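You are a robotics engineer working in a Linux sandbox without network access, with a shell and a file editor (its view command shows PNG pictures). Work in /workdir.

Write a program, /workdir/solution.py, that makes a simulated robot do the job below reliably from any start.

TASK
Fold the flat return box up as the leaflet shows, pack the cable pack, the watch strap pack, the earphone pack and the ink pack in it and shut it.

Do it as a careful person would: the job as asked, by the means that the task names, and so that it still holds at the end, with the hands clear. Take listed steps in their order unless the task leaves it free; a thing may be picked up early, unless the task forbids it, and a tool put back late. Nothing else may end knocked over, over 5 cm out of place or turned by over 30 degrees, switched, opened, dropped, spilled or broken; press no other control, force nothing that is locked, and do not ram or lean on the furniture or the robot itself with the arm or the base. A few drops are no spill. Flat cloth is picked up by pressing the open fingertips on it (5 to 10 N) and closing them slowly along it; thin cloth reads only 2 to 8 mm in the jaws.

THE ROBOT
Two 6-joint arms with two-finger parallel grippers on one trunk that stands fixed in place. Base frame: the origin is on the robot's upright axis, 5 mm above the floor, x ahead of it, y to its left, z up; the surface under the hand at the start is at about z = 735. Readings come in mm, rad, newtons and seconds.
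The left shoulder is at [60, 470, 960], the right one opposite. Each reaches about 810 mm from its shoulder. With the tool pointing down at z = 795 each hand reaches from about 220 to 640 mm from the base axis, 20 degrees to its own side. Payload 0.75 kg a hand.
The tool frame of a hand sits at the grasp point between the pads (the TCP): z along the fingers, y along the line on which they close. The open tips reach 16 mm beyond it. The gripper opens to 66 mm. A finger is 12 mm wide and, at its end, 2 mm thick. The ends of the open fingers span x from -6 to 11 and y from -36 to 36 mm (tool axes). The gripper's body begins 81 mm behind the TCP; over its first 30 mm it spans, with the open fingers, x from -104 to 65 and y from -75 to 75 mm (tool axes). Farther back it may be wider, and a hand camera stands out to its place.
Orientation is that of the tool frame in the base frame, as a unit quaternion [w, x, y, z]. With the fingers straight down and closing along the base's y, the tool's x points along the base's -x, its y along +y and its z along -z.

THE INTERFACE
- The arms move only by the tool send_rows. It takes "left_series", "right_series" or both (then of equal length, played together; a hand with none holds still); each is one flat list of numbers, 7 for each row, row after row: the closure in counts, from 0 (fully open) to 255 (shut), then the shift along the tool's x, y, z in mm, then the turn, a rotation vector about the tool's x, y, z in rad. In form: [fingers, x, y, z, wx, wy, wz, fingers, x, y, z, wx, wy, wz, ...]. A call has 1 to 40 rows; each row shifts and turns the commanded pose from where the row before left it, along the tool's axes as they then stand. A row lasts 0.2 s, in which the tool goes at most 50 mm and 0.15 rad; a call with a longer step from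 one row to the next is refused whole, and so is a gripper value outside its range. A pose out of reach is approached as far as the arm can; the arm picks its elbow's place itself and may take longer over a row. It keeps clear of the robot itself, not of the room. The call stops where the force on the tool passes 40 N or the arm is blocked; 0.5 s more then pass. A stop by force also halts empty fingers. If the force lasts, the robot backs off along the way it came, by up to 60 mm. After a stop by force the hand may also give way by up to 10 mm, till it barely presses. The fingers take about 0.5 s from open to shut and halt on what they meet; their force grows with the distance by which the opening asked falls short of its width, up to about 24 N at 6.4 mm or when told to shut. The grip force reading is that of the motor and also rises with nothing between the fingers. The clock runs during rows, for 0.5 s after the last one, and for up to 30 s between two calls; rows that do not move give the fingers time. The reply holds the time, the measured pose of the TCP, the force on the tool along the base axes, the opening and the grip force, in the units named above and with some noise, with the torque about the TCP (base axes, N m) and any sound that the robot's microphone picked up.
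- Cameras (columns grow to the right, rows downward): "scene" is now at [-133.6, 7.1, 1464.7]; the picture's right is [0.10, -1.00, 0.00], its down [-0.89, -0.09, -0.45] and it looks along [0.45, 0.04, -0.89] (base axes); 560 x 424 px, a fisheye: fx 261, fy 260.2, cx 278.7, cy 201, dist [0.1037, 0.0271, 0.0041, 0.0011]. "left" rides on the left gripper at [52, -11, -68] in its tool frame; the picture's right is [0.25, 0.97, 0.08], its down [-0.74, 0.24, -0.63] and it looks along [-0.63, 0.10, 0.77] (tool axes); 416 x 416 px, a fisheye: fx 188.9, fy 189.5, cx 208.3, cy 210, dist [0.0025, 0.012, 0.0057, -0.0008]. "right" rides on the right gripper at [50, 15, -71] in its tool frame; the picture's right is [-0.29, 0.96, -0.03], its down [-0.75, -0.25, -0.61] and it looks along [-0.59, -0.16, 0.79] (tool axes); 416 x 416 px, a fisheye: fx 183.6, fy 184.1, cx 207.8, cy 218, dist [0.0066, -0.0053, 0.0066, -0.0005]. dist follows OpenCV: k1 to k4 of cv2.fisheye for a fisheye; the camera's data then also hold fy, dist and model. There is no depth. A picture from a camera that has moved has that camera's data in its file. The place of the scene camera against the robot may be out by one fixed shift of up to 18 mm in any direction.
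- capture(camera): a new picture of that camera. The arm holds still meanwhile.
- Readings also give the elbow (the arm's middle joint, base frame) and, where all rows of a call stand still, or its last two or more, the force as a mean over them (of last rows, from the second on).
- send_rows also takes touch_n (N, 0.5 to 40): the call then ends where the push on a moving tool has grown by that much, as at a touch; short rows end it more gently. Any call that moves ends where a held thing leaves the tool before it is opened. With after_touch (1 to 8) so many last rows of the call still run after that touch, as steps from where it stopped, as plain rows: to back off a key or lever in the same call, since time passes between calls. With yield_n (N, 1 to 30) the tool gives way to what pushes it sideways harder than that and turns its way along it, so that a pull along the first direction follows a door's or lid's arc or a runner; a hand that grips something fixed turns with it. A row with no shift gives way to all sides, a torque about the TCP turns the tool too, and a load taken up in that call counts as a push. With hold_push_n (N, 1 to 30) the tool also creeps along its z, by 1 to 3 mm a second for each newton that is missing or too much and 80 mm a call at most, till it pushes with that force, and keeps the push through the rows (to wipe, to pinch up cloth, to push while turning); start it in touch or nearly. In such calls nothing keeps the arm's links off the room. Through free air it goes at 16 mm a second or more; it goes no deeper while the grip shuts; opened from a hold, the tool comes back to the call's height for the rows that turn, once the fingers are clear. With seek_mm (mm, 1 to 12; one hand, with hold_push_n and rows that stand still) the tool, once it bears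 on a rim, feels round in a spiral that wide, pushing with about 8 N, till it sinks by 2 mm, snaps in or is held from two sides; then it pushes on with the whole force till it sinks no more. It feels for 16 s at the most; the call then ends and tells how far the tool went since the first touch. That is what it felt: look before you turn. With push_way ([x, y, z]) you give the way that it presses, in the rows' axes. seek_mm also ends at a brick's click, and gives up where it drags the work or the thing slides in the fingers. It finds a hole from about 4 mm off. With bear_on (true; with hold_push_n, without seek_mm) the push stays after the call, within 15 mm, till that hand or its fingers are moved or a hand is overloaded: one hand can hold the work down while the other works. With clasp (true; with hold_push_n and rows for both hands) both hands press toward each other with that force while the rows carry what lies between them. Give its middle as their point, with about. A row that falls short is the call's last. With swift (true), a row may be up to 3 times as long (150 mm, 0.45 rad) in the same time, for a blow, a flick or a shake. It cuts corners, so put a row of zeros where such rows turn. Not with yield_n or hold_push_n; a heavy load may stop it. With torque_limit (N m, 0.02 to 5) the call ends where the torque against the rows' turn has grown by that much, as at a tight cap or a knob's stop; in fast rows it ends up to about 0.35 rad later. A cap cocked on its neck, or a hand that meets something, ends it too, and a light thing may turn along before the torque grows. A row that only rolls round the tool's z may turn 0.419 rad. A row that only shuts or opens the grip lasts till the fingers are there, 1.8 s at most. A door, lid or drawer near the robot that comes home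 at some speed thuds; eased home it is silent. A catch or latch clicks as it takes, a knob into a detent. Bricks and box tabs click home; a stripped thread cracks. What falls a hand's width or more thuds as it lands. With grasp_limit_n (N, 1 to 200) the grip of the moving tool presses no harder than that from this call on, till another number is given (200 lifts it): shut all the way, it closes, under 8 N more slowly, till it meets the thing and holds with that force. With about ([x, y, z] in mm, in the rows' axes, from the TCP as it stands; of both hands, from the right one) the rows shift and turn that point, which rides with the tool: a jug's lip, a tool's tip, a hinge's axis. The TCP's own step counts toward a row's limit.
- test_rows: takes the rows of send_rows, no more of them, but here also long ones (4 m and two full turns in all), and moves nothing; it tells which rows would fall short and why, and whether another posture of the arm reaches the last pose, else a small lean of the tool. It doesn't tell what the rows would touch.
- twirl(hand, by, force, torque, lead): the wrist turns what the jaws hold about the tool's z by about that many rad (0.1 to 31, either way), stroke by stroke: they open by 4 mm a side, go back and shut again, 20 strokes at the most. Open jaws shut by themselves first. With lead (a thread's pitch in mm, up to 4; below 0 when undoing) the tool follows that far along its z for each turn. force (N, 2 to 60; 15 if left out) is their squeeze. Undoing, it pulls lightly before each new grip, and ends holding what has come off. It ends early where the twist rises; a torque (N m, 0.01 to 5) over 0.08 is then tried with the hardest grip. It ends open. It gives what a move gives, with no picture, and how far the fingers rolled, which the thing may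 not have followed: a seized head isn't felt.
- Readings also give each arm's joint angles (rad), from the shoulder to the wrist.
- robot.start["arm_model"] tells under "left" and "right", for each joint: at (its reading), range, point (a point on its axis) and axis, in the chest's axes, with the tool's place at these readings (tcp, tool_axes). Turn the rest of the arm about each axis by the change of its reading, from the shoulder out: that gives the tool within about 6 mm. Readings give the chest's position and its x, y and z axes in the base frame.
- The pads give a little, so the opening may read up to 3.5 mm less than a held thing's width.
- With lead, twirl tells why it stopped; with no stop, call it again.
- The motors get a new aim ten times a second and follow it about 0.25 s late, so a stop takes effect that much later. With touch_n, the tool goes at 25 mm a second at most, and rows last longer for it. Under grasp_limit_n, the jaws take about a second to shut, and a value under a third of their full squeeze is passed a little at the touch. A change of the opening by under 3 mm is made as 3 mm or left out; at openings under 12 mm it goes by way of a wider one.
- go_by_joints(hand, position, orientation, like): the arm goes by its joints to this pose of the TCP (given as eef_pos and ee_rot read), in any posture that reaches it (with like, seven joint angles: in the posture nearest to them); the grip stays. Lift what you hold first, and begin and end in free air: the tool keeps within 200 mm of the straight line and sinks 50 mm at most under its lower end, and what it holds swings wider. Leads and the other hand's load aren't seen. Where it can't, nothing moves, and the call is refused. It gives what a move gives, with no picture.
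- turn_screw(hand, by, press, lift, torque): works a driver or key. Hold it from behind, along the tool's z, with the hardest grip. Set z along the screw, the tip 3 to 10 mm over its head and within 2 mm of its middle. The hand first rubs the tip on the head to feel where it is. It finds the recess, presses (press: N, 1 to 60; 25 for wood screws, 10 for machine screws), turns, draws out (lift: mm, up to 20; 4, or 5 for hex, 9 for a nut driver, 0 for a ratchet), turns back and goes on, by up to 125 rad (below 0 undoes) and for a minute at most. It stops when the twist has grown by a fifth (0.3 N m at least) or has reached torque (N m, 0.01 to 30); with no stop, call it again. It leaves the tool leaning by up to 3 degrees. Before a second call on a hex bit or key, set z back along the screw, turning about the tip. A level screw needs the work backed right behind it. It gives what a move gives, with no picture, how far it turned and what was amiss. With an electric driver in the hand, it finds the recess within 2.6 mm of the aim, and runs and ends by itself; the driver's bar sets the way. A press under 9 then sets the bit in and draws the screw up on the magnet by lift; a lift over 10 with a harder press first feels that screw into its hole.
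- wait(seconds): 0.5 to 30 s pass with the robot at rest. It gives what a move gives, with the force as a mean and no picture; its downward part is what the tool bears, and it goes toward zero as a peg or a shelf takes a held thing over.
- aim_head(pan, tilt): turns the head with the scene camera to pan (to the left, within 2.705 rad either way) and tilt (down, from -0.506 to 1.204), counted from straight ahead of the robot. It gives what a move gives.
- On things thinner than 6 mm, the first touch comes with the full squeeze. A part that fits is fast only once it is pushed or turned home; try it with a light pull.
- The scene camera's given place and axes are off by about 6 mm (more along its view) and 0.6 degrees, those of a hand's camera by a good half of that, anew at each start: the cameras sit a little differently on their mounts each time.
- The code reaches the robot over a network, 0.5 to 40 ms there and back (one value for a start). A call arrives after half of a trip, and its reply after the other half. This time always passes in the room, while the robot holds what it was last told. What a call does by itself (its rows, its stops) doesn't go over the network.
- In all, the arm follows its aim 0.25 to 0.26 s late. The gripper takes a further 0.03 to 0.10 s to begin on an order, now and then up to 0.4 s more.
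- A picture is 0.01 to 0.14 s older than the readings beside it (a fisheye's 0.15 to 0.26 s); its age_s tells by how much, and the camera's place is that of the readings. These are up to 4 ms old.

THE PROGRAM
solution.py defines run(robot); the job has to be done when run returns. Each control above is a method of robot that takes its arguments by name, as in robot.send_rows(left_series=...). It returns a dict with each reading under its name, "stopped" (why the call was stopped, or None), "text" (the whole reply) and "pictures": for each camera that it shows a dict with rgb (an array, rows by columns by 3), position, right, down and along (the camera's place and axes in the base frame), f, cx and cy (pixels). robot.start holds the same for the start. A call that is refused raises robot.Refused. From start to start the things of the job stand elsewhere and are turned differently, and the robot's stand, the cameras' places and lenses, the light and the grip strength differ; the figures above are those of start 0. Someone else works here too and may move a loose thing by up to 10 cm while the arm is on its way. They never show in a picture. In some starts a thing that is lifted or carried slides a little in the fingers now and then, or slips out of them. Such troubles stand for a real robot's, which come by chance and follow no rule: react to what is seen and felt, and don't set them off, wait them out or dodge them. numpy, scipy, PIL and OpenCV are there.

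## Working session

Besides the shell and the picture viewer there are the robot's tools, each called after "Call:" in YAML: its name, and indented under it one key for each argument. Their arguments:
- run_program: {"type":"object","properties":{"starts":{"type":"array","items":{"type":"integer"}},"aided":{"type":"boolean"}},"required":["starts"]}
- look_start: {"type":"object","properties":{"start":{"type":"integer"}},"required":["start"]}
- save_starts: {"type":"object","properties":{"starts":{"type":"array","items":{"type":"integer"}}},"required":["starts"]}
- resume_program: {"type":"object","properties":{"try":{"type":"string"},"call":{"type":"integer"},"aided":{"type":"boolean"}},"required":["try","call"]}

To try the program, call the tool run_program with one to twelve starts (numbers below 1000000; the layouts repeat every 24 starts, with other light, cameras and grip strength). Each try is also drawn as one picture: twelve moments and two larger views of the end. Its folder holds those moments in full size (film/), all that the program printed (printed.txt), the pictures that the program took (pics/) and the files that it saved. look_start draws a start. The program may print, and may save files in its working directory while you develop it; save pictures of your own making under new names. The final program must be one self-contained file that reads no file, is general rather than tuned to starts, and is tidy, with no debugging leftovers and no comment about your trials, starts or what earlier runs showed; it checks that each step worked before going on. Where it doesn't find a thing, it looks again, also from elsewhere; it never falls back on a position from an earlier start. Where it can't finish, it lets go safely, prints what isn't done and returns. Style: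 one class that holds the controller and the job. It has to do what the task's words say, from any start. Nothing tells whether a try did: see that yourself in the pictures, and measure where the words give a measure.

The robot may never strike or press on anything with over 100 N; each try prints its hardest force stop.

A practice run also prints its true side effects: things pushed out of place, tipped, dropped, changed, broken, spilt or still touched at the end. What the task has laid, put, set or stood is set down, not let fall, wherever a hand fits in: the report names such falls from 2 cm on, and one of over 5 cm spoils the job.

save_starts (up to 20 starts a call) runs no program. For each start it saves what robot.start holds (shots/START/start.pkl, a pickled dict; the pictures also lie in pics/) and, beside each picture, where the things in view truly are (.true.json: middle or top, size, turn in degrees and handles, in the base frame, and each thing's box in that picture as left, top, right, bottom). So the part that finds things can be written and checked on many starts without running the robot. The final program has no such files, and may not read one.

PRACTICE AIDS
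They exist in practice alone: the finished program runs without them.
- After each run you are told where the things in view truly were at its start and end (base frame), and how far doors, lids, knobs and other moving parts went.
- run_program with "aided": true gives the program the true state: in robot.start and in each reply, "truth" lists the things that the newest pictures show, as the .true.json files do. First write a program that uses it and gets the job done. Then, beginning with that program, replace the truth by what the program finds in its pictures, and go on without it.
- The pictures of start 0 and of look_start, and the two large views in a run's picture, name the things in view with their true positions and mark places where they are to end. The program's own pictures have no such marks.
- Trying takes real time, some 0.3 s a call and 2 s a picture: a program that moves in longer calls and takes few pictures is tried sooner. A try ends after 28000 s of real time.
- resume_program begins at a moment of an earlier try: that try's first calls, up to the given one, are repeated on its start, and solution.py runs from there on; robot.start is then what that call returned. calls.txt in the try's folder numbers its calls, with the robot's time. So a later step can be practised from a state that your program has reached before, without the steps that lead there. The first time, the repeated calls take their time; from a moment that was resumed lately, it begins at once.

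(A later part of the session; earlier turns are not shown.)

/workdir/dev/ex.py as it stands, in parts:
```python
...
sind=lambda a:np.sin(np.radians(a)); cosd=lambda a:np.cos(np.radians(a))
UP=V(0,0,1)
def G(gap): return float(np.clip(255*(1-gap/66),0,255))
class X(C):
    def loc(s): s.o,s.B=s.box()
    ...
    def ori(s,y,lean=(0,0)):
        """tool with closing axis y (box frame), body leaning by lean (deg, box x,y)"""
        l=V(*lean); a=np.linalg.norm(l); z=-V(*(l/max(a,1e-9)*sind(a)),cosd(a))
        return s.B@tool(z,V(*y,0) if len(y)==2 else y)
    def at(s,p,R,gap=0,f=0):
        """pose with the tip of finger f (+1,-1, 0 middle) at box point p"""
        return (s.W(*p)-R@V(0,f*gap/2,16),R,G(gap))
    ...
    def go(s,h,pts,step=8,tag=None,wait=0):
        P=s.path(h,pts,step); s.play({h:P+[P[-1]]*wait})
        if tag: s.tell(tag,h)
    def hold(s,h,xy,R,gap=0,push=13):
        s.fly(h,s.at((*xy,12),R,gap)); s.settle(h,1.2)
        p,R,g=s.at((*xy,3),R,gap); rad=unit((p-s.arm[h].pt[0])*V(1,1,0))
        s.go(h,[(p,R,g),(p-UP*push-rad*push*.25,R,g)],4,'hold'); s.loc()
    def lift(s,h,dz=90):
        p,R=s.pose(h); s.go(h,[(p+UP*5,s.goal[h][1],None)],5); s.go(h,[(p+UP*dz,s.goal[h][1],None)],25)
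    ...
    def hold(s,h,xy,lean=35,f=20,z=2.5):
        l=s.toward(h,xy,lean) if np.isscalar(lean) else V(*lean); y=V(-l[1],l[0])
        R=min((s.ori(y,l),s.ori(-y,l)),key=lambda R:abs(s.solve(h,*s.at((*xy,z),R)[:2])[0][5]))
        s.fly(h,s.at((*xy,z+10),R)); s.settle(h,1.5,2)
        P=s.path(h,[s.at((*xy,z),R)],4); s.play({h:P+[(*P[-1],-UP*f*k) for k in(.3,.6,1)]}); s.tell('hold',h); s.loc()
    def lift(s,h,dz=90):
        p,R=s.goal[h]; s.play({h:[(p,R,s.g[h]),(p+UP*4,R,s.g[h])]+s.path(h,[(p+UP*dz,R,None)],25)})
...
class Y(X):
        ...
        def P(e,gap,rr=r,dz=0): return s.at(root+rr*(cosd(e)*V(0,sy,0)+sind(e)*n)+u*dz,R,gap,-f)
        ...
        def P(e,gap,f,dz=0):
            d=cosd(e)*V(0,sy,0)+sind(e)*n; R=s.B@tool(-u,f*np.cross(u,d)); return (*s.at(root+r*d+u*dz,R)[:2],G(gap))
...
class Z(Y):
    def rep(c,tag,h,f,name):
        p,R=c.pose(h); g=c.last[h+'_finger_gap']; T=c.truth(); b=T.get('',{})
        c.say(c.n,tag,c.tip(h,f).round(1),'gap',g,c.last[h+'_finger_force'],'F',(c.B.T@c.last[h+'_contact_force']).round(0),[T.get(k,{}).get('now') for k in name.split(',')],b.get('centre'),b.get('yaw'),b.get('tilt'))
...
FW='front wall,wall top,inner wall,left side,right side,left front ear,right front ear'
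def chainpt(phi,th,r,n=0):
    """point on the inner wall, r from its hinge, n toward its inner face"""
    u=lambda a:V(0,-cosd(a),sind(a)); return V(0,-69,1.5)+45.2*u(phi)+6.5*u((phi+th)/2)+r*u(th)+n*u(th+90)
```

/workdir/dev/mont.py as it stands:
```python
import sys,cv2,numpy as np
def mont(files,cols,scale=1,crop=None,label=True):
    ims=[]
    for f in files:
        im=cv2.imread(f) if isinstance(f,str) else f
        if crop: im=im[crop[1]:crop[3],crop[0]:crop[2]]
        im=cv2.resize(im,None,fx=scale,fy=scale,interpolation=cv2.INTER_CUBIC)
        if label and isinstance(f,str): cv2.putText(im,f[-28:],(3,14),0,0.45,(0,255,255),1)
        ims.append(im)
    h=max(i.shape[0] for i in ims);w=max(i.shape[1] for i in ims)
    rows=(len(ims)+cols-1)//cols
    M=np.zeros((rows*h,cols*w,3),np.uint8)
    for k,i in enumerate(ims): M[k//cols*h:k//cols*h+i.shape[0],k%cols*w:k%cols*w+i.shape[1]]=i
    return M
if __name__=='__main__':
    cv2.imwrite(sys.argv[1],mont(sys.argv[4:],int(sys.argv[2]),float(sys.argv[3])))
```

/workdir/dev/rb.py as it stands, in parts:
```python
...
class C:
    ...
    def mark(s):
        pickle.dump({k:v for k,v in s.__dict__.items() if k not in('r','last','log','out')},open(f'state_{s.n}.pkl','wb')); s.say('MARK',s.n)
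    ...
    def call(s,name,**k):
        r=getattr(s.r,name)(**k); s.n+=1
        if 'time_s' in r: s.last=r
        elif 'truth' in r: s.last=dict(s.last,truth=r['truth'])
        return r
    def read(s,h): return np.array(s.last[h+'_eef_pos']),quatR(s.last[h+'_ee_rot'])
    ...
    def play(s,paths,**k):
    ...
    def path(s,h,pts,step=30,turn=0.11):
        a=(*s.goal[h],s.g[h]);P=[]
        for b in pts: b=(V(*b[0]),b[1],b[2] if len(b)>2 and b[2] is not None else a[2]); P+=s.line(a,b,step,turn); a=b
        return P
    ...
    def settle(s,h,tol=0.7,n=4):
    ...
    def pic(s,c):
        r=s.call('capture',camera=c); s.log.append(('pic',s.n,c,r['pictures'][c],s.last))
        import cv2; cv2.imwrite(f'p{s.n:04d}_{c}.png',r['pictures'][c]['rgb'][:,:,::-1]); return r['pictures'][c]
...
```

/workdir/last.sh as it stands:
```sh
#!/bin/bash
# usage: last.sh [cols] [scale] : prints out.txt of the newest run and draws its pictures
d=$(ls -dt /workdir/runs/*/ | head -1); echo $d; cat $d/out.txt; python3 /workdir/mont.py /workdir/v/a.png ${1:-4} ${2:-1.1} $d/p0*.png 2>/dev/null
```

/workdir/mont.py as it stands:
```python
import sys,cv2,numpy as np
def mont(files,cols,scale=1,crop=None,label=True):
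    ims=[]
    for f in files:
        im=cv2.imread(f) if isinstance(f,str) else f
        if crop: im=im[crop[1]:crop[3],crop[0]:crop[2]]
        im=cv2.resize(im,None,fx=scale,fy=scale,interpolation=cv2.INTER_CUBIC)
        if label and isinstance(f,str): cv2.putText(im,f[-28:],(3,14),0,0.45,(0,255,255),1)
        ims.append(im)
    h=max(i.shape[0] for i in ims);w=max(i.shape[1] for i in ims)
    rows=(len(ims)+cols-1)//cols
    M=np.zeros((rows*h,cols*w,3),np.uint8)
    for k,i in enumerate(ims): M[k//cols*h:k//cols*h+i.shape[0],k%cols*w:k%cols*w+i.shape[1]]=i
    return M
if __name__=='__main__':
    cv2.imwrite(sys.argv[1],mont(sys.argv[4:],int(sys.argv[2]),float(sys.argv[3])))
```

```bash
cd /workdir && ./last.sh 4 0.9
```

```text
/workdir/runs/047_start4/
unreachable left [ 317.06 -206.16  748.31] 20.9 [ 1.21  1.21  0.71 -0.02  0.39  0.04]
unreachable left [ 317.06 -206.16  752.31] 14.0 [ 1.21  1.21  0.72 -0.02  0.4   0.04]
133 hold err [ 1.1 -2.8  5.9] F [-2.1, 4.1, 21.6] gap 0.0 box [371.0, -311.0, 736.0] 11.0 0 lbe=-4 lfe=90 ls=80 rbe=-6 rs=79
138 in [   1.  -164.1    1.6] gap 56.0 1.7 F [ 3. -2. -2.] [0.0, -0.0, -0.0, None, None, 89.6, 89.9] [371.0, -311.0, 736.0] 11.0 0
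139 press [   0.6 -164.2   -0.7] gap 56.3 1.6 F [ 4. -3.  5.] [-0.0, 0.0, -0.0, None, None, 89.6, 89.9] [371.0, -311.0, 736.0] 11.0 0
140 close [   0.7 -163.9   -0.7] gap 54.9 18.2 F [  1. -10.  26.] [-0.0, 0.2, -0.2, None, None, 89.6, 89.9] [371.0, -311.0, 736.0] 11.0 0
141 24 [   1.1 -160.5   18. ] gap 53.8 14.8 F [-5. -8. 32.] [-0.1, 11.6, 12.4, None, None, 89.6, 89.9] [371.0, -311.0, 736.0] 11.0 0
142 36 [   0.8 -155.7   26.6] gap 52.6 10.3 F [-3. -9. 33.] [-0.1, 14.3, 22.9, None, None, 89.6, 89.9] [371.0, -311.0, 736.0] 11.0 0
143 48 [   0.9 -148.2   34.1] gap 50.4 7.6 F [-0. -7. 30.] [-0.1, 9.7, 42.2, None, None, 89.6, 89.9] [371.0, -311.0, 736.0] 11.0 0
   >> stopped in row 4 (right hand): the held thing left the tool; the commanded pose is now the measured one
144 open [   1.2 -160.1   18.2] gap 48.7 2.3 F [ 1. -1.  3.] [0.0, 1.9, 23.8, None, None, 89.6, 89.9] [371.0, -312.0, 736.0] 11.0 0
crimp [[17.0, -0.0, 63.0], [28.0, 8.0, 62.0], [39.0, 16.0, 60.0], [50.0, 24.0, 58.0], [62.0, 32.0, 56.0], [73.0, 41.0, 53.0], [84.0, 49.0, 50.0]]
148 press [  -0.3 -100.6    1.8] gap 64.1 0.2 F [-1. -1. 20.] [-0.0, 1.3, 18.2, None, None, 89.6, 89.9] [371.0, -312.0, 736.0] 11.0 0
149 35 [  -0.5 -100.6    2.2] gap 59.1 0.0 F [-3. -2. 22.] [-0.0, 7.3, 28.3, None, None, 89.6, 89.9] [371.0, -312.0, 736.0] 11.0 0
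150 59 [  -0.1 -100.6    2.5] gap 53.8 0.1 F [-3. -1. 24.] [-0.0, 12.9, 48.4, None, None, 89.6, 89.9] [371.0, -312.0, 736.0] 11.0 0
151 84 [  -0.8 -101.6    2.7] gap 45.1 0.0 F [-0. -2. 23.] [-0.1, 9.9, 75.5, None, None, 89.6, 89.9] [371.0, -310.0, 736.0] 11.0 0
152 back [  -0.5 -101.9    2.2] gap 64.4 0.1 F [ 2. -0. -1.] [-0.0, 2.1, 37.7, None, None, 89.6, 89.9] [371.0, -310.0, 736.0] 11.0 0
MARK 152
157 at [   1.2 -134.3   22.3] gap 29.7 0.1 F [ 1. -0.  2.] [-0.0, 2.1, 37.7, None, None, 89.6, 89.9] [371.0, -310.0, 736.0] 11.0 0
158 grip [   0.7 -134.6   20.8] gap 1.7 33.3 F [ 1. -0.  1.] [2.6, 3.6, 41.4, None, None, 89.6, 89.9] [371.0, -310.0, 737.0] 11.0 1
160 30 [   1.2 -122.2   51.5] gap 1.7 32.7 F [ 4. -4. -1.] [7.5, 7.1, 57.1, None, None, 89.6, 89.9] [370.0, -310.0, 746.0] 11.0 7
161 60 [ -0.1 -92.6  68.3] gap 1.7 32.8 F [-3. -4.  1.] [13.3, 11.5, 74.1, None, None, 89.6, 89.9] [367.0, -294.0, 751.0] 10.0 9
162 90 [  1.8 -58.5  68. ] gap 1.7 32.9 F [-1. -5.  2.] [45.1, 11.2, 77.0, None, None, 89.6, 89.9] [366.0, -284.0, 743.0] 10.0 5
MARK 165
168 rel [ -1.4 -95.3 110.9] gap 29.7 0.0 F [-1. -1. -3.] [25.3, 2.6, 41.6, None, None, 89.6, 89.9] [364.0, -297.0, 736.0] 11.0 0
MARK 170
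```

View /workdir/v/a.png

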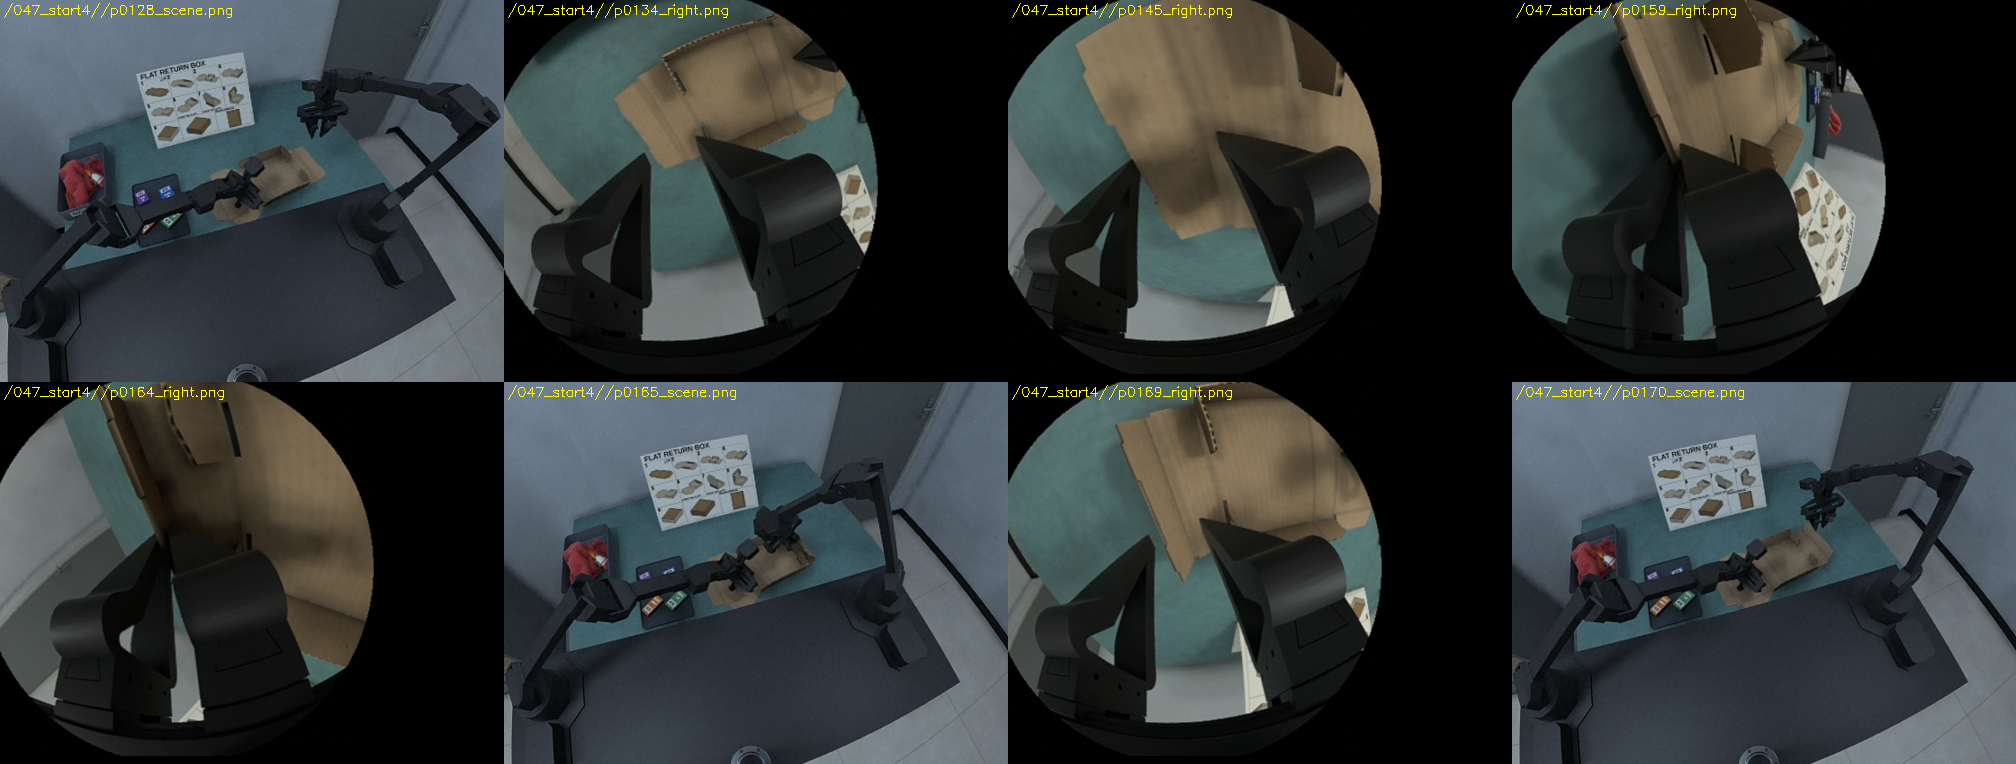

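```bash
cd /workdir && python3 - <<'EOF'
s=open('dev/ex.py').read()
s=s.replace("else V(*lean); y=V(-l[1],l[0])","else V(*lean); y=l")
open('dev/ex.py','w').write(s)
EOF
cat > solution.py <<'EOF'
import sys; sys.path.insert(0,'/workdir/dev')
from ex import *
def run(robot):
    c=Z(robot,state=('047_start4',152)); h='right'; c.pic('scene'); c.loc()
    c.lift('left',20); c.hold('left',(-20,135),42,14); c.pic(h); c.loc(); c.mark()
    out=V(0,-1,0); f=np.sign((c.B.T@c.goal[h][1][:,1])@out); R=lambda t:c.ori(f*out,out[:2]*t)
    PB=lambda p,t,g=66:c.at(p,R(t),g,f)
    c.go(h,[PB(chainpt(0,th,44,-1.5)-UP*22,0) for th in(40,50,60,70,80,90)]+[PB(V(0,-122.5,8),0),PB(V(0,-122.5,3),0)],5); c.rep('in',h,f,FW)
    A=V(0,-57,3); L=53; a=12
    def S(phi,n=22,sq=5):
        e=V(a+L*cosd(phi),L*sind(phi)); g=np.linalg.norm(e); return (*c.at(A,R(-np.degrees(np.arctan2(e[1],e[0]))),g,-f)[:2],G(g-sq),-UP*n-c.B@out*n*.15)
    c.play({h:[S(0,5,-1),S(0,12,-1),S(0,22,-1),S(0)]}); c.rep('press',h,-f,FW)
    for P in((3,8,13,18,24),(30,36,42,48,54)): c.play({h:[S(p) for p in P]}); c.rep(P[-1],h,-f,FW)
    c.call('wait',seconds=5); c.pic(h); c.mark()
    c.play({h:[S(48,20,3),S(40,16,2),S(32,10,0),S(28,0,-2)]}); c.rep('back',h,-f,FW)
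    c.go(h,[PB(chainpt(28,th,44,-1.5)-UP*28,min(0,90-th)) for th in(110,100,90,80,70)],5); c.rep('out',h,f,FW); c.lift(h,50); c.pic(h); c.pic('scene'); c.mark()
EOF
```

```text
(no output)
```

Call:
resume_program:
  try: "047_start4"
  call: 152
  aided: true

```text
start 4: the program ran to its end; ended at 316 s after 18 calls; force stops 0; side effects: flat box lid is still touched; picture: runs/048_start4/film.png
truly, at the start (base frame, mm): flat return box middle [315.0, -120.0, 736.0], turned -89.0 degrees; cable pack middle [302.0, 94.0, 747.0], turned -144.0 degrees; flat return box inside top [317.0, -120.0, 737.0], turned -89.0 degrees; watch strap pack middle [304.0, 173.0, 747.0], turned -143.0 degrees; earphone pack middle [401.0, 96.0, 748.0], turned 105.0 degrees; ink pack middle [413.0, 186.0, 748.0], turned 105.0 degrees; flat return box back wall middle [407.0, -119.0, 736.0], turned to -0.0 degrees (shut 90.0, open 0.0); flat return box right side middle [317.0, -229.0, 736.0], turned to 0.0 degrees (shut 90.0, open 0.0); flat return box front wall middle [223.0, -121.0, 736.0], turned to -0.0 degrees (shut 90.0, open 0.0); flat return box left side middle [314.0, -11.0, 736.0], turned to 0.0 degrees (shut 90.0, open 0.0); flat return box wall top middle [198.0, -122.0, 736.0], turned to -0.0 degrees (shut 90.0, open 0.0); flat return box right back ear middle [408.0, -227.0, 736.0], turned to 0.0 degrees (shut 90.0, open 0.0); flat return box right front ear middle [223.0, -230.0, 736.0], turned to -0.0 degrees (shut 90.0, open 0.0); flat return box left back ear middle [405.0, -10.0, 736.0], turned to 0.0 degrees (shut 90.0, open 0.0); flat return box inner wall middle [172.0, -122.0, 736.0], turned to 0.0 degrees (shut 90.0, open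 0.0); flat return box left front ear middle [219.0, -12.0, 736.0], turned to -0.0 degrees (shut 90.0, open 0.0)
truly, at the end (base frame, mm): flat return box middle [371.0, -310.0, 736.0], turned 11.0 degrees; cable pack middle [302.0, 94.0, 747.0], turned -144.0 degrees; flat return box inside top [370.0, -309.0, 737.0], turned 11.0 degrees; watch strap pack middle [304.0, 173.0, 747.0], turned -143.0 degrees; earphone pack middle [401.0, 96.0, 748.0], turned 105.0 degrees; ink pack middle [413.0, 186.0, 748.0], turned 105.0 degrees; flat return box lid middle [338.0, -135.0, 736.0], turned to 0.1 degrees (shut 90.0, open 0.0); flat return box back wall middle [354.0, -220.0, 736.0], turned to -0.1 degrees (shut 90.0, open 0.0); flat return box inner wall middle [394.0, -435.0, 776.0], turned to 37.9 degrees (shut 90.0, open 0.0); flat return box left lid wing middle [240.0, -151.0, 736.0], turned to 0.3 degrees (shut 90.0, open 0.0); flat return box wall top middle [392.0, -422.0, 755.0], turned to 2.6 degrees (shut 90.0, open 0.0); flat return box left back ear middle [263.0, -238.0, 758.0], turned to -4.0 degrees (shut 90.0, open 0.0); flat return box front wall middle [387.0, -399.0, 745.0], turned to 23.1 degrees (shut 90.0, open 0.0); flat return box right front ear middle [445.0, -363.0, 764.0], turned to 89.9 degrees (shut 90.0, open 0.0); flat return box left front ear middle [322.0, -387.0, 763.0], turned to 89.6 degrees (shut 90.0, open 0.0); flat return box lid flap middle [323.0, -54.0, 736.0], turned to 0.0 degrees (shut 90.0, open 0.0)
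truly, parts that move: flat return box back wall turns from 90 (shut) to 0 (open) degrees: -0 at the start, -0.1 to 0.8 on the way, -0.1 at the end; flat return box right side turns from 90 (shut) to 0 (open) degrees: 0 at the start, 0 to 78.9 on the way, 78.9 at the end; flat return box front wall turns from 90 (shut) to 0 (open) degrees: -0 at the start, -0.1 to 47.4 on the way, 23.1 at the end; flat return box left side turns from 90 (shut) to 0 (open) degrees: 0 at the start, 0 to 80 on the way, 80 at the end; flat return box wall top turns from 90 (shut) to 0 (open) degrees: -0 at the start, -0 to 14.3 on the way, 2.6 at the end; flat return box right back ear turns from 90 (shut) to 0 (open) degrees: 0 at the start, -6.3 to 0 on the way, -6.3 at the end; flat return box right front ear turns from 90 (shut) to 0 (open) degrees: -0 at the start, -0 to 89.9 on the way, 89.9 at the end; flat return box left back ear turns from 90 (shut) to 0 (open) degrees: 0 at the start, -4 to 0 on the way, -4 at the end
```

```bash
cd /workdir && ./last.sh 5 0.8
```

```text
/workdir/runs/048_start4/
158 hold err [-0.2 -0.6  0.5] F [-1.4, 3.2, 13.4] gap 0.0 box [371.0, -310.0, 736.0] 11.0 0 iw=38 lbe=-4 lfe=90 rfe=90 wt=2
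MARK 159
160 in [  -0.6 -127.     2.6] gap 65.0 1.4 F [-1. -2.  3.] [1.8, 8.4, 68.3, None, None, 89.6, 89.9] [371.0, -310.0, 736.0] 11.0 0
161 press [ -0.2 -62.4   1.8] gap 61.0 1.7 F [ 1. -6. 26.] [2.1, 9.7, 70.8, None, None, 89.6, 89.9] [371.0, -310.0, 736.0] 11.0 0
162 24 [ -0.2 -62.6   2.2] gap 59.9 0.0 F [ 1. -7. 20.] [24.5, 9.7, 68.1, None, None, 89.6, 89.9] [371.0, -310.0, 736.0] 11.0 0
163 54 [ -1.3 -69.8   2.7] gap 53.5 0.0 F [  0. -10.  24.] [47.4, 10.0, 69.0, None, None, 89.6, 89.9] [371.0, -310.0, 736.0] 11.0 0
MARK 165
166 back [  1.6 -60.9   2.7] gap 66.1 0.0 F [ 3. -0.  1.] [32.1, 6.9, 59.3, None, None, 89.6, 89.9] [371.0, -310.0, 736.0] 11.0 0
167 out [   1.3 -128.4   38.3] gap 66.1 0.0 F [-1. -1.  1.] [26.1, 3.2, 40.1, None, None, 89.6, 89.9] [371.0, -310.0, 737.0] 11.0 1
MARK 170
```

```bash
cd /workdir && cat >> dev/ex.py <<'EOF'
def chain3(phi,top,th,r,n=0):
    u=lambda a:V(0,-cosd(a),sind(a)); return V(0,-69,1.5)+45.2*u(phi)+6.5*u(phi+top)+r*u(th)+n*u(th+90)
EOF
cat > solution.py <<'EOF'
import sys; sys.path.insert(0,'/workdir/dev')
from ex import *
def run(robot):
    c=Z(robot,state=('048_start4',170)); h='right'; c.pic('scene'); c.loc()
    out=V(0,-1,0); f=np.sign((c.B.T@c.goal[h][1][:,1])@out); R=lambda t:c.ori(f*out,out[:2]*t)
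    def S(phi,top,th,r=30,n=-2.5,g=None):
        p=chain3(phi,top,th,r,n); return c.at(p,R(np.clip(115-th,0,45)),g if g is not None else np.clip(p[1]+71.5 if th>180 else (th-90)*.5,0,36),-f)
    c.go(h,[S(23,3,63,70,-8)],15); c.settle(h,1,2); c.go(h,[S(23,3,63,30,-8)]); c.rep('at',h,-f,FW)
    for P in([(23,3,65),(30,6,80),(40,7,95)],[(50,7,107),(60,7,118),(70,8,130)],[(80,8,141),(90,8,152)],[(90,9,165),(90,10,180)],[(90,12,195),(90,15,210)],[(90,30,222),(90,45,235)]):
        c.go(h,[S(*p) for p in P],5); c.rep(P[-1],h,-f,FW)
        if P[-1][2]>170: c.pic(h); c.mark()
    for P in([(90,60,247)],[(90,75,258)],[(90,90,270)]):
        c.go(h,[S(*p,n=-1.5) for p in P],3); c.rep(P[-1],h,-f,FW); c.pic(h); c.mark()
    c.go(h,[(*c.goal[h],255)],wait=1); c.rep('shut',h,-f,FW); c.pic(h); c.pic('scene'); c.mark()
EOF
```

```text
(no output)
```

Call:
resume_program:
  try: "048_start4"
  call: 170
  aided: true

```text
start 4: the program ran to its end; ended at 338 s after 22 calls; force stops 2, the hardest at 46 N; side effects: flat box front is still touched; flat box inner is still touched; picture: runs/049_start4/film.png
truly, at the start (base frame, mm): flat return box middle [315.0, -120.0, 736.0], turned -89.0 degrees; cable pack middle [302.0, 94.0, 747.0], turned -144.0 degrees; flat return box inside top [317.0, -120.0, 737.0], turned -89.0 degrees; watch strap pack middle [304.0, 173.0, 747.0], turned -143.0 degrees; earphone pack middle [401.0, 96.0, 748.0], turned 105.0 degrees; ink pack middle [413.0, 186.0, 748.0], turned 105.0 degrees; flat return box back wall middle [407.0, -119.0, 736.0], turned to -0.0 degrees (shut 90.0, open 0.0); flat return box right side middle [317.0, -229.0, 736.0], turned to 0.0 degrees (shut 90.0, open 0.0); flat return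 box front wall middle [223.0, -121.0, 736.0], turned to -0.0 degrees (shut 90.0, open 0.0); flat return box left side middle [314.0, -11.0, 736.0], turned to 0.0 degrees (shut 90.0, open 0.0); flat return box wall top middle [198.0, -122.0, 736.0], turned to -0.0 degrees (shut 90.0, open 0.0); flat return box right back ear middle [408.0, -227.0, 736.0], turned to 0.0 degrees (shut 90.0, open 0.0); flat return box right front ear middle [223.0, -230.0, 736.0], turned to -0.0 degrees (shut 90.0, open 0.0); flat return box left back ear middle [405.0, -10.0, 736.0], turned to 0.0 degrees (shut 90.0, open 0.0); flat return box inner wall middle [172.0, -122.0, 736.0], turned to 0.0 degrees (shut 90.0, open 0.0); flat return box left front ear middle [219.0, -12.0, 736.0], turned to -0.0 degrees (shut 90.0, open 0.0)
truly, at the end (base frame, mm): flat return box middle [377.0, -309.0, 736.0], turned 11.0 degrees; cable pack middle [302.0, 94.0, 747.0], turned -144.0 degrees; flat return box inside top [377.0, -307.0, 737.0], turned 11.0 degrees; watch strap pack middle [304.0, 173.0, 747.0], turned -143.0 degrees; earphone pack middle [401.0, 96.0, 748.0], turned 105.0 degrees; ink pack middle [413.0, 186.0, 748.0], turned 105.0 degrees; flat return box wall top middle [390.0, -376.0, 784.0], turned to 22.2 degrees (shut 90.0, open 0.0); flat return box inner wall middle [387.0, -361.0, 770.0], turned to 120.4 degrees (shut 90.0, open 0.0); flat return box front wall middle [390.0, -377.0, 759.0], turned to 89.7 degrees (shut 90.0, open 0.0); flat return box lid middle [344.0, -134.0, 736.0], turned to -0.0 degrees (shut 90.0, open 0.0); flat return box back wall middle [360.0, -219.0, 736.0], turned to 0.0 degrees (shut 90.0, open 0.0); flat return box left front ear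 middle [331.0, -385.0, 761.0], turned to 89.6 degrees (shut 90.0, open 0.0); flat return box left lid wing middle [246.0, -150.0, 736.0], turned to 0.3 degrees (shut 90.0, open 0.0); flat return box left back ear middle [271.0, -236.0, 758.0], turned to -4.0 degrees (shut 90.0, open 0.0); flat return box right side middle [464.0, -292.0, 758.0], turned to 85.0 degrees (shut 90.0, open 0.0); flat return box left side middle [290.0, -325.0, 758.0], turned to 85.0 degrees (shut 90.0, open 0.0)
truly, parts that move: flat return box back wall turns from 90 (shut) to 0 (open) degrees: -0 at the start, -0.1 to 2.1 on the way, 0 at the end; flat return box right side turns from 90 (shut) to 0 (open) degrees: 0 at the start, 0 to 85 on the way, 85 at the end; flat return box front wall turns from 90 (shut) to 0 (open) degrees: -0 at the start, -0 to 90.6 on the way, 89.7 at the end; flat return box left side turns from 90 (shut) to 0 (open) degrees: 0 at the start, 0 to 85 on the way, 85 at the end; flat return box wall top turns from 90 (shut) to 0 (open) degrees: -0 at the start, -0 to 22.2 on the way, 22.2 at the end; flat return box right back ear turns from 90 (shut) to 0 (open) degrees: 0 at the start, -6.3 to 0 on the way, -6.3 at the end; flat return box right front ear turns from 90 (shut) to 0 (open) degrees: -0 at the start, -0 to 91 on the way, 89.6 at the end; flat return box left back ear turns from 90 (shut) to 0 (open) degrees: 0 at the start, -4 to 0 on the way, -4 at the end
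```

```bash
cd /workdir && ./last.sh 4 1
```

```text
/workdir/runs/049_start4/
174 at [   1.8 -137.5   44.8] gap 0.0 24.2 F [ 1. -1.  2.] [23.1, 2.6, 37.9, None, None, 89.6, 89.9] [371.0, -310.0, 736.0] 11.0 0
175 (40, 7, 95) [   2.2 -111.7   66.2] gap 1.7 0.1 F [ 4. -2. -2.] [38.1, 5.0, 48.1, None, None, 89.6, 89.9] [371.0, -310.0, 737.0] 11.0 1
176 (70, 8, 130) [  1.5 -72.7  76.6] gap 20.7 0.0 F [ 1. -1. -2.] [63.0, 8.1, 59.0, None, None, 89.6, 89.9] [371.0, -310.0, 739.0] 11.0 2
177 (90, 8, 152) [  1.9 -45.9  70.7] gap 30.8 0.1 F [-2. -2.  2.] [84.9, 8.0, 58.6, None, None, 89.6, 89.9] [371.0, -310.0, 737.0] 11.0 1
178 (90, 10, 180) [  2.6 -37.7  57.7] gap 36.7 0.1 F [ 1. -1.  4.] [87.4, 11.0, 74.5, None, 78.9, 89.6, 89.9] [371.0, -310.0, 736.0] 11.0 0
MARK 179
180 (90, 15, 210) [  3.  -41.5  51. ] gap 31.6 3.1 F [-10.  -1.  30.] [85.3, 12.1, 86.9, None, 79.0, 89.6, 88.4] [371.0, -310.0, 736.0] 11.0 0
MARK 181
   >> stopped in row 3 (right hand): the force on the tool passed its limit at 46 N (the readings are from after the stop); the commanded pose is now the measured one
182 (90, 45, 235) [ -0.4 -43.7  46.6] gap 29.1 1.7 F [ 0. -0. -1.] [87.7, 9.8, 97.2, None, 80.5, 89.2, 89.1] [368.0, -311.0, 736.0] 10.0 0
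MARK 183
184 (90, 60, 247) [  8.7 -46.4  38.5] gap 23.8 6.4 F [-11.  -1.  32.] [90.6, 16.1, 109.5, None, 82.6, 91.0, 91.0] [376.0, -309.0, 736.0] 11.0 0
MARK 185
186 (90, 75, 258) [  9.6 -48.6  36.9] gap 22.1 30.6 F [-13.   1.  35.] [89.3, 18.8, 112.8, None, 83.4, 89.5, 89.5] [377.0, -309.0, 736.0] 11.0 0
MARK 187
   >> stopped in row 2 (right hand): the force on the tool passed its limit at 40 N (the readings are from after the stop); the commanded pose is now the measured one
188 (90, 90, 270) [  9.7 -50.6  34.8] gap 19.6 30.0 F [1. 0. 5.] [89.6, 20.9, 118.0, None, 84.4, 89.6, 89.6] [377.0, -309.0, 736.0] 11.0 0
MARK 189
190 shut [ 10.1 -52.3  34.8] gap 17.9 24.6 F [-3.  0.  7.] [89.7, 22.2, 120.3, None, 85.0, 89.6, 89.6] [377.0, -309.0, 736.0] 11.0 0
MARK 192
```

View /workdir/v/a.png

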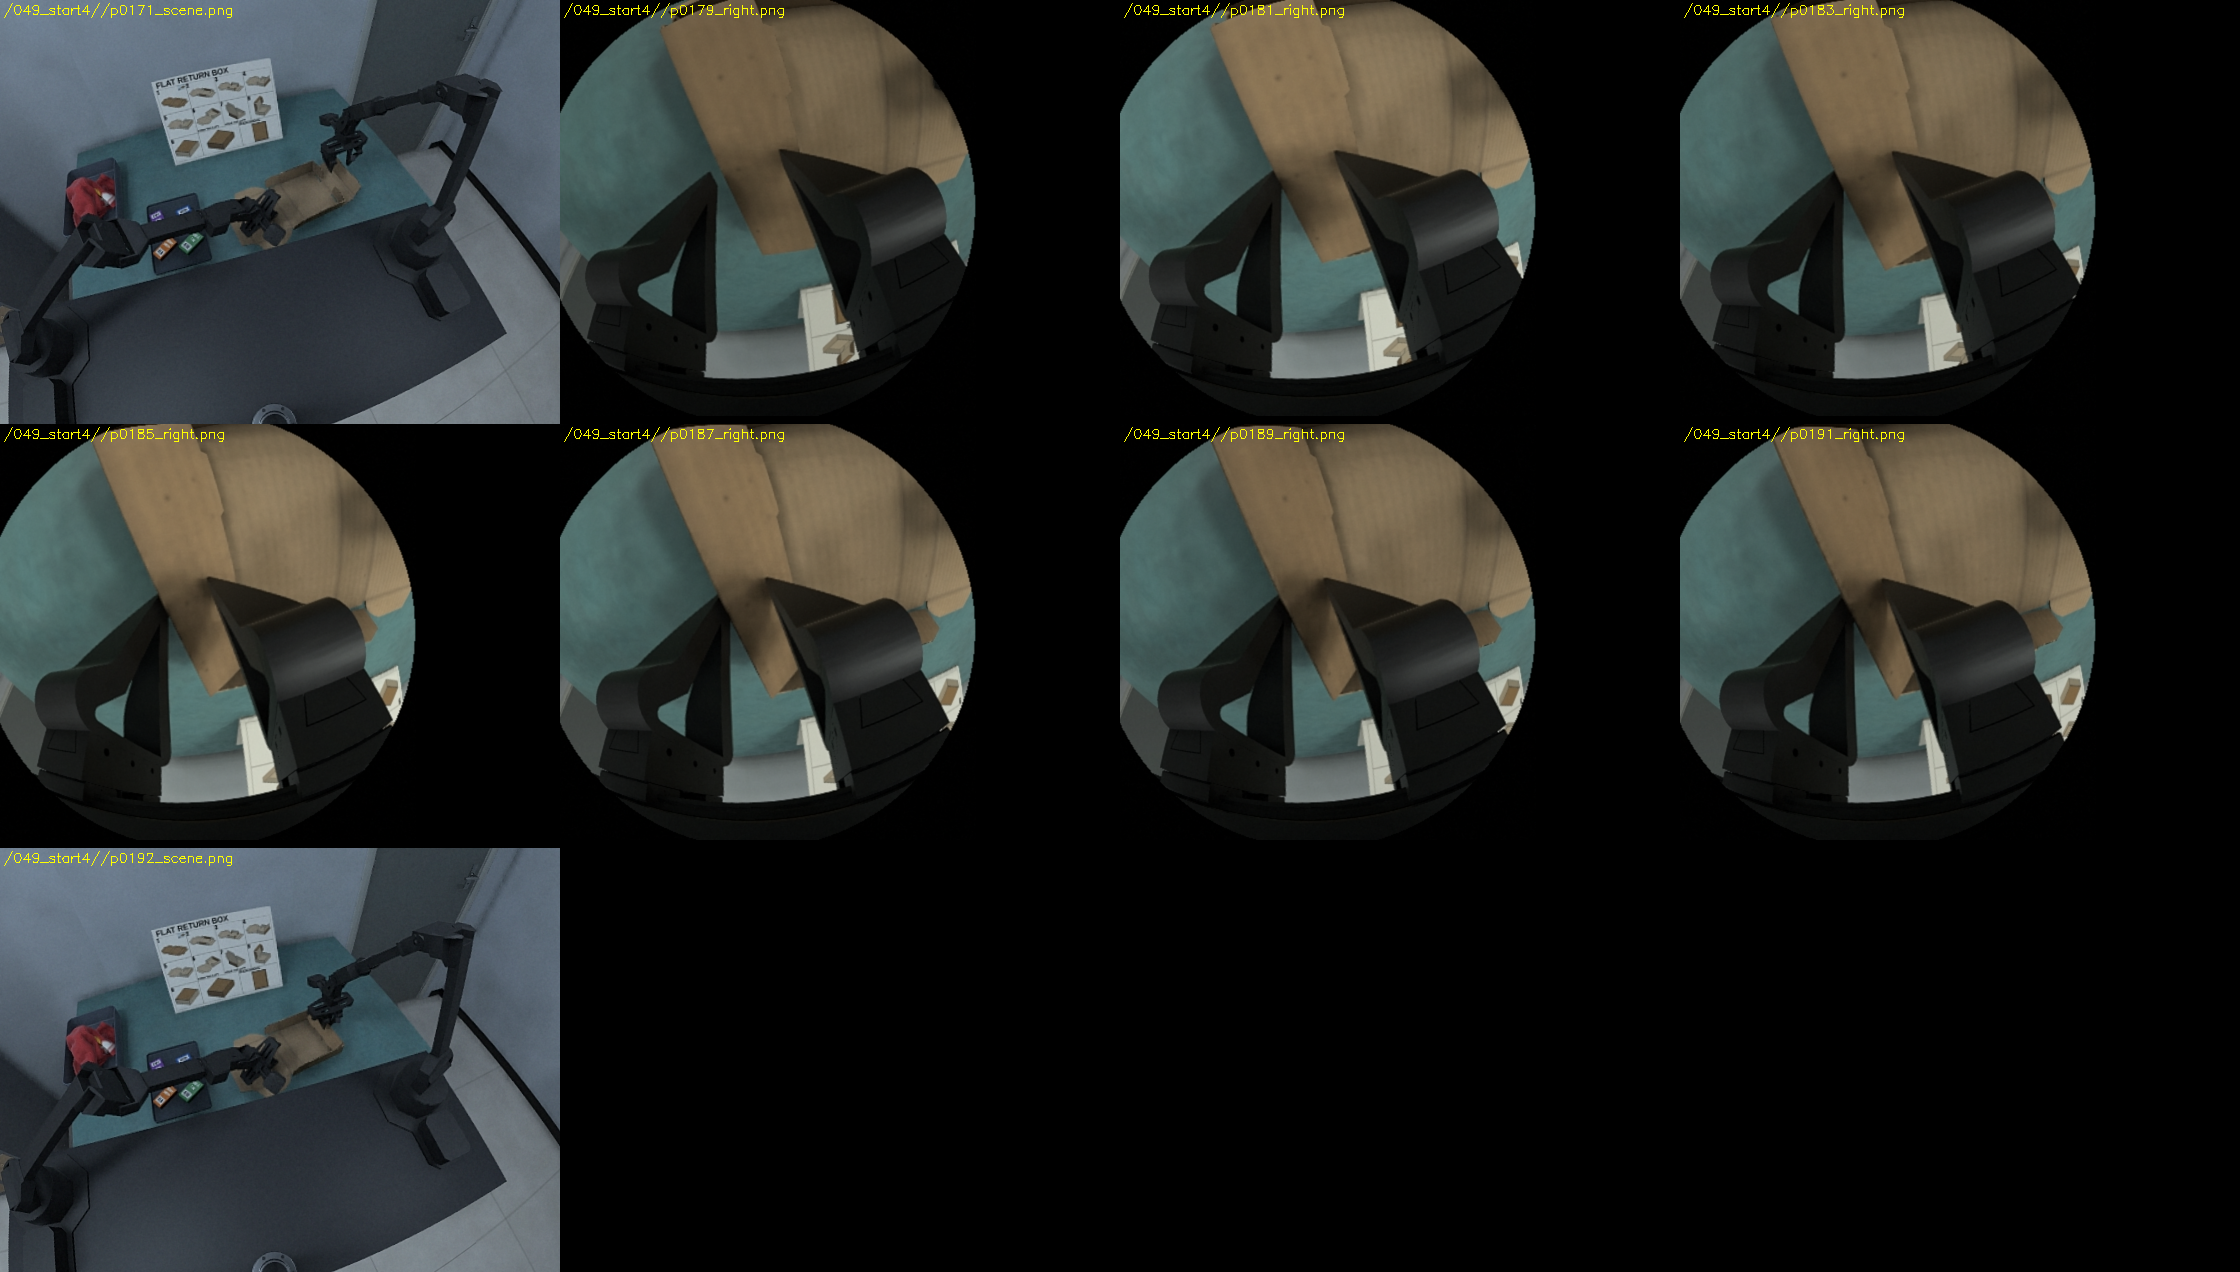

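```bash
cd /workdir && cat > solution.py <<'EOF'
import sys; sys.path.insert(0,'/workdir/dev')
from ex import *
def run(robot):
    c=Z(robot,state=('049_start4',179)); h='right'; c.pic(h); c.loc()
    out=V(0,-1,0); f=np.sign((c.B.T@c.goal[h][1][:,1])@out); R=lambda t:c.ori(f*out,out[:2]*t)
    def S(phi,top,th,w,r=30,n=-1.5):
        p=chain3(phi,top,th,r,n); return c.at(p,R(0),p[1]+70.5+w,-f)
    for P in([(90,10,180,12),(90,12,195,10),(90,15,210,7)],[(90,20,222,3),(90,30,235,0)],[(90,45,247,-2)],[(90,65,258,-3)],[(90,90,270,-4)]):
        c.go(h,[S(*p) for p in P],4); c.rep(P[-1],h,-f,FW); c.mark()
    c.go(h,[(*c.goal[h],255)],wait=1); c.rep('shut',h,-f,FW); c.pic(h); c.mark()
EOF
```

```text
(no output)
```

Call:
resume_program:
  try: "049_start4"
  call: 179
  aided: true

```text
start 4: the program ran to its end; ended at 337 s after 8 calls; force stops 0; side effects: flat box front is still touched; flat box inner is still touched; flat box lid is still touched; picture: runs/050_start4/film.png
truly, at the start (base frame, mm): flat return box middle [315.0, -120.0, 736.0], turned -89.0 degrees; cable pack middle [302.0, 94.0, 747.0], turned -144.0 degrees; flat return box inside top [317.0, -120.0, 737.0], turned -89.0 degrees; watch strap pack middle [304.0, 173.0, 747.0], turned -143.0 degrees; earphone pack middle [401.0, 96.0, 748.0], turned 105.0 degrees; ink pack middle [413.0, 186.0, 748.0], turned 105.0 degrees; flat return box back wall middle [407.0, -119.0, 736.0], turned to -0.0 degrees (shut 90.0, open 0.0); flat return box right side middle [317.0, -229.0, 736.0], turned to 0.0 degrees (shut 90.0, open 0.0); flat return box front wall middle [223.0, -121.0, 736.0], turned to -0.0 degrees (shut 90.0, open 0.0); flat return box left side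 middle [314.0, -11.0, 736.0], turned to 0.0 degrees (shut 90.0, open 0.0); flat return box wall top middle [198.0, -122.0, 736.0], turned to -0.0 degrees (shut 90.0, open 0.0); flat return box right back ear middle [408.0, -227.0, 736.0], turned to 0.0 degrees (shut 90.0, open 0.0); flat return box right front ear middle [223.0, -230.0, 736.0], turned to -0.0 degrees (shut 90.0, open 0.0); flat return box left back ear middle [405.0, -10.0, 736.0], turned to 0.0 degrees (shut 90.0, open 0.0); flat return box inner wall middle [172.0, -122.0, 736.0], turned to 0.0 degrees (shut 90.0, open 0.0); flat return box left front ear middle [219.0, -12.0, 736.0], turned to -0.0 degrees (shut 90.0, open 0.0)
truly, at the end (base frame, mm): flat return box middle [371.0, -310.0, 736.0], turned 11.0 degrees; cable pack middle [302.0, 94.0, 747.0], turned -144.0 degrees; flat return box inside top [370.0, -309.0, 737.0], turned 11.0 degrees; watch strap pack middle [304.0, 173.0, 747.0], turned -143.0 degrees; earphone pack middle [401.0, 96.0, 748.0], turned 105.0 degrees; ink pack middle [413.0, 186.0, 748.0], turned 105.0 degrees; flat return box wall top middle [383.0, -375.0, 783.0], turned to 52.0 degrees (shut 90.0, open 0.0); flat return box inner wall middle [382.0, -371.0, 763.0], turned to 123.9 degrees (shut 90.0, open 0.0); flat return box front wall middle [383.0, -378.0, 759.0], turned to 90.7 degrees (shut 90.0, open 0.0); flat return box lid middle [338.0, -135.0, 736.0], turned to 0.0 degrees (shut 90.0, open 0.0); flat return box right front ear middle [441.0, -364.0, 760.0], turned to 90.0 degrees (shut 90.0, open 0.0); flat return box back wall middle [354.0, -220.0, 736.0], turned to -0.0 degrees (shut 90.0, open 0.0); flat return box left front ear middle [325.0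, -386.0, 760.0], turned to 90.0 degrees (shut 90.0, open 0.0); flat return box left lid wing middle [240.0, -151.0, 736.0], turned to 0.3 degrees (shut 90.0, open 0.0); flat return box left back ear middle [266.0, -237.0, 758.0], turned to -4.0 degrees (shut 90.0, open 0.0); flat return box right side middle [457.0, -294.0, 759.0], turned to 87.2 degrees (shut 90.0, open 0.0)
truly, parts that move: flat return box back wall turns from 90 (shut) to 0 (open) degrees: -0 at the start, -0.1 to 2.1 on the way, -0 at the end; flat return box right side turns from 90 (shut) to 0 (open) degrees: 0 at the start, 0 to 87.2 on the way, 87.2 at the end; flat return box front wall turns from 90 (shut) to 0 (open) degrees: -0 at the start, -0 to 90.7 on the way, 90.7 at the end; flat return box left side turns from 90 (shut) to 0 (open) degrees: 0 at the start, 0 to 0 on the way, 0 at the end; flat return box wall top turns from 90 (shut) to 0 (open) degrees: -0 at the start, -0 to 52 on the way, 52 at the end; flat return box right back ear turns from 90 (shut) to 0 (open) degrees: 0 at the start, -6.3 to 0 on the way, -6.3 at the end; flat return box right front ear turns from 90 (shut) to 0 (open) degrees: -0 at the start, -0 to 90.4 on the way, 90 at the end; flat return box left back ear turns from 90 (shut) to 0 (open) degrees: 0 at the start, -4 to 0 on the way, -4 at the end
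```

```bash
cd /workdir && ./last.sh 4 1
```

```text
/workdir/runs/050_start4/
181 (90, 15, 210, 7) [  2.3 -38.4  41.2] gap 36.7 0.4 F [ 0. -0.  6.] [87.4, 12.5, 101.2, None, 82.3, 89.9, 90.3] [371.0, -310.0, 736.0] 11.0 0
MARK 181
182 (90, 30, 235, 0) [  3.  -44.2  34.9] gap 26.6 11.8 F [-8.  0. 24.] [90.4, 13.5, 114.1, None, 83.0, 90.4, 90.4] [371.0, -310.0, 736.0] 11.0 0
MARK 182
183 (90, 45, 247, -2) [  3.4 -47.8  32.2] gap 23.0 27.2 F [-8.  1. 27.] [89.8, 17.4, 119.1, None, 84.1, 89.6, 89.6] [371.0, -310.0, 736.0] 11.0 0
MARK 183
184 (90, 65, 258, -3) [  3.3 -50.3  30.6] gap 20.4 27.4 F [-11.  -2.  31.] [89.7, 23.5, 120.2, None, 85.0, 89.6, 89.6] [371.0, -310.0, 736.0] 11.0 0
MARK 184
185 (90, 90, 270, -4) [  3.4 -54.7  26.1] gap 16.2 19.4 F [-7.  0. 28.] [90.1, 35.5, 122.8, None, 86.3, 89.7, 89.7] [371.0, -310.0, 736.0] 11.0 0
MARK 185
186 shut [  3.3 -61.2  22.6] gap 9.2 27.0 F [-4. -2. 20.] [90.7, 51.7, 124.0, None, 87.2, 90.0, 90.0] [371.0, -310.0, 736.0] 11.0 0
MARK 187
```

```bash
cd /workdir && cat > solution.py <<'EOF'
import sys; sys.path.insert(0,'/workdir/dev')
from ex import *
def run(robot):
    c=Z(robot,state=('050_start4',187)); h='right'; c.pic(h); c.loc()
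    out=V(0,-1,0); f=np.sign((c.B.T@c.goal[h][1][:,1])@out); R=lambda t:c.ori(f*out,out[:2]*t)
    S=lambda z,g,y=-65.7:(*c.at((0,y,z),R(0))[:2],G(g))
    for z,g in((21,12),(12,12),(12,0),(7,0),(9,13),(9,20)):
        c.go(h,[S(z,g)],3,wait=1); c.rep((z,g),h,0,FW); c.mark()
    c.pic(h)
EOF
```

```text
(no output)
```

Call:
resume_program:
  try: "050_start4"
  call: 187
  aided: true

```text
start 4: the program ran to its end; ended at 344 s after 8 calls; force stops 0; side effects: flat box front is still touched; flat box inner is still touched; flat box lid is still touched; picture: runs/051_start4/film.png
truly, at the start (base frame, mm): flat return box middle [315.0, -120.0, 736.0], turned -89.0 degrees; cable pack middle [302.0, 94.0, 747.0], turned -144.0 degrees; flat return box inside top [317.0, -120.0, 737.0], turned -89.0 degrees; watch strap pack middle [304.0, 173.0, 747.0], turned -143.0 degrees; earphone pack middle [401.0, 96.0, 748.0], turned 105.0 degrees; ink pack middle [413.0, 186.0, 748.0], turned 105.0 degrees; flat return box back wall middle [407.0, -119.0, 736.0], turned to -0.0 degrees (shut 90.0, open 0.0); flat return box right side middle [317.0, -229.0, 736.0], turned to 0.0 degrees (shut 90.0, open 0.0); flat return box front wall middle [223.0, -121.0, 736.0], turned to -0.0 degrees (shut 90.0, open 0.0); flat return box left side middle [314.0, -11.0, 736.0], turned to 0.0 degrees (shut 90.0, open 0.0); flat return box wall top middle [198.0, -122.0, 736.0], turned to -0.0 degrees (shut 90.0, open 0.0); flat return box right back ear middle [408.0, -227.0, 736.0], turned to 0.0 degrees (shut 90.0, open 0.0); flat return box right front ear middle [223.0, -230.0, 736.0], turned to -0.0 degrees (shut 90.0, open 0.0); flat return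 box left back ear middle [405.0, -10.0, 736.0], turned to 0.0 degrees (shut 90.0, open 0.0); flat return box inner wall middle [172.0, -122.0, 736.0], turned to 0.0 degrees (shut 90.0, open 0.0); flat return box left front ear middle [219.0, -12.0, 736.0], turned to -0.0 degrees (shut 90.0, open 0.0)
truly, at the end (base frame, mm): flat return box middle [372.0, -316.0, 736.0], turned 11.0 degrees; cable pack middle [302.0, 94.0, 747.0], turned -144.0 degrees; flat return box inside top [372.0, -315.0, 737.0], turned 11.0 degrees; watch strap pack middle [304.0, 173.0, 747.0], turned -143.0 degrees; earphone pack middle [401.0, 96.0, 748.0], turned 105.0 degrees; ink pack middle [413.0, 186.0, 748.0], turned 105.0 degrees; flat return box inner wall middle [383.0, -373.0, 765.0], turned to 115.2 degrees (shut 90.0, open 0.0); flat return box front wall middle [385.0, -384.0, 759.0], turned to 89.5 degrees (shut 90.0, open 0.0); flat return box wall top middle [384.0, -382.0, 783.0], turned to 47.0 degrees (shut 90.0, open 0.0); flat return box lid middle [339.0, -141.0, 736.0], turned to 0.1 degrees (shut 90.0, open 0.0); flat return box right front ear middle [442.0, -370.0, 760.0], turned to 89.6 degrees (shut 90.0, open 0.0); flat return box left front ear middle [326.0, -392.0, 760.0], turned to 89.6 degrees (shut 90.0, open 0.0); flat return box back wall middle [355.0, -226.0, 736.0], turned to -0.2 degrees (shut 90.0, open 0.0); flat return box left lid wing middle [241.0, -157.0, 736.0], turned to 0.3 degrees (shut 90.0, open 0.0); flat return box left back ear middle [267.0, -243.0, 758.0], turned to -4.0 degrees (shut 90.0, open 0.0); flat return box right side middle [458.0, -300.0, 759.0], turned to 87.4 degrees (shut 90.0, open 0.0)
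truly, parts that move: flat return box back wall turns from 90 (shut) to 0 (open) degrees: -0 at the start, -0.9 to -0 on the way, -0.2 at the end; flat return box right side turns from 90 (shut) to 0 (open) degrees: 0 at the start, 0 to 87.7 on the way, 87.4 at the end; flat return box front wall turns from 90 (shut) to 0 (open) degrees: -0 at the start, -0 to 90.7 on the way, 89.5 at the end; flat return box left side turns from 90 (shut) to 0 (open) degrees: 0 at the start, 0 to 0 on the way, 0 at the end; flat return box wall top turns from 90 (shut) to 0 (open) degrees: -0 at the start, -0 to 58.3 on the way, 47 at the end; flat return box right back ear turns from 90 (shut) to 0 (open) degrees: 0 at the start, 0 to 0 on the way, 0 at the end; flat return box right front ear turns from 90 (shut) to 0 (open) degrees: -0 at the start, -0 to 90.4 on the way, 89.6 at the end; flat return box left back ear turns from 90 (shut) to 0 (open) degrees: 0 at the start, -4 to 0 on the way, -4 at the end
```

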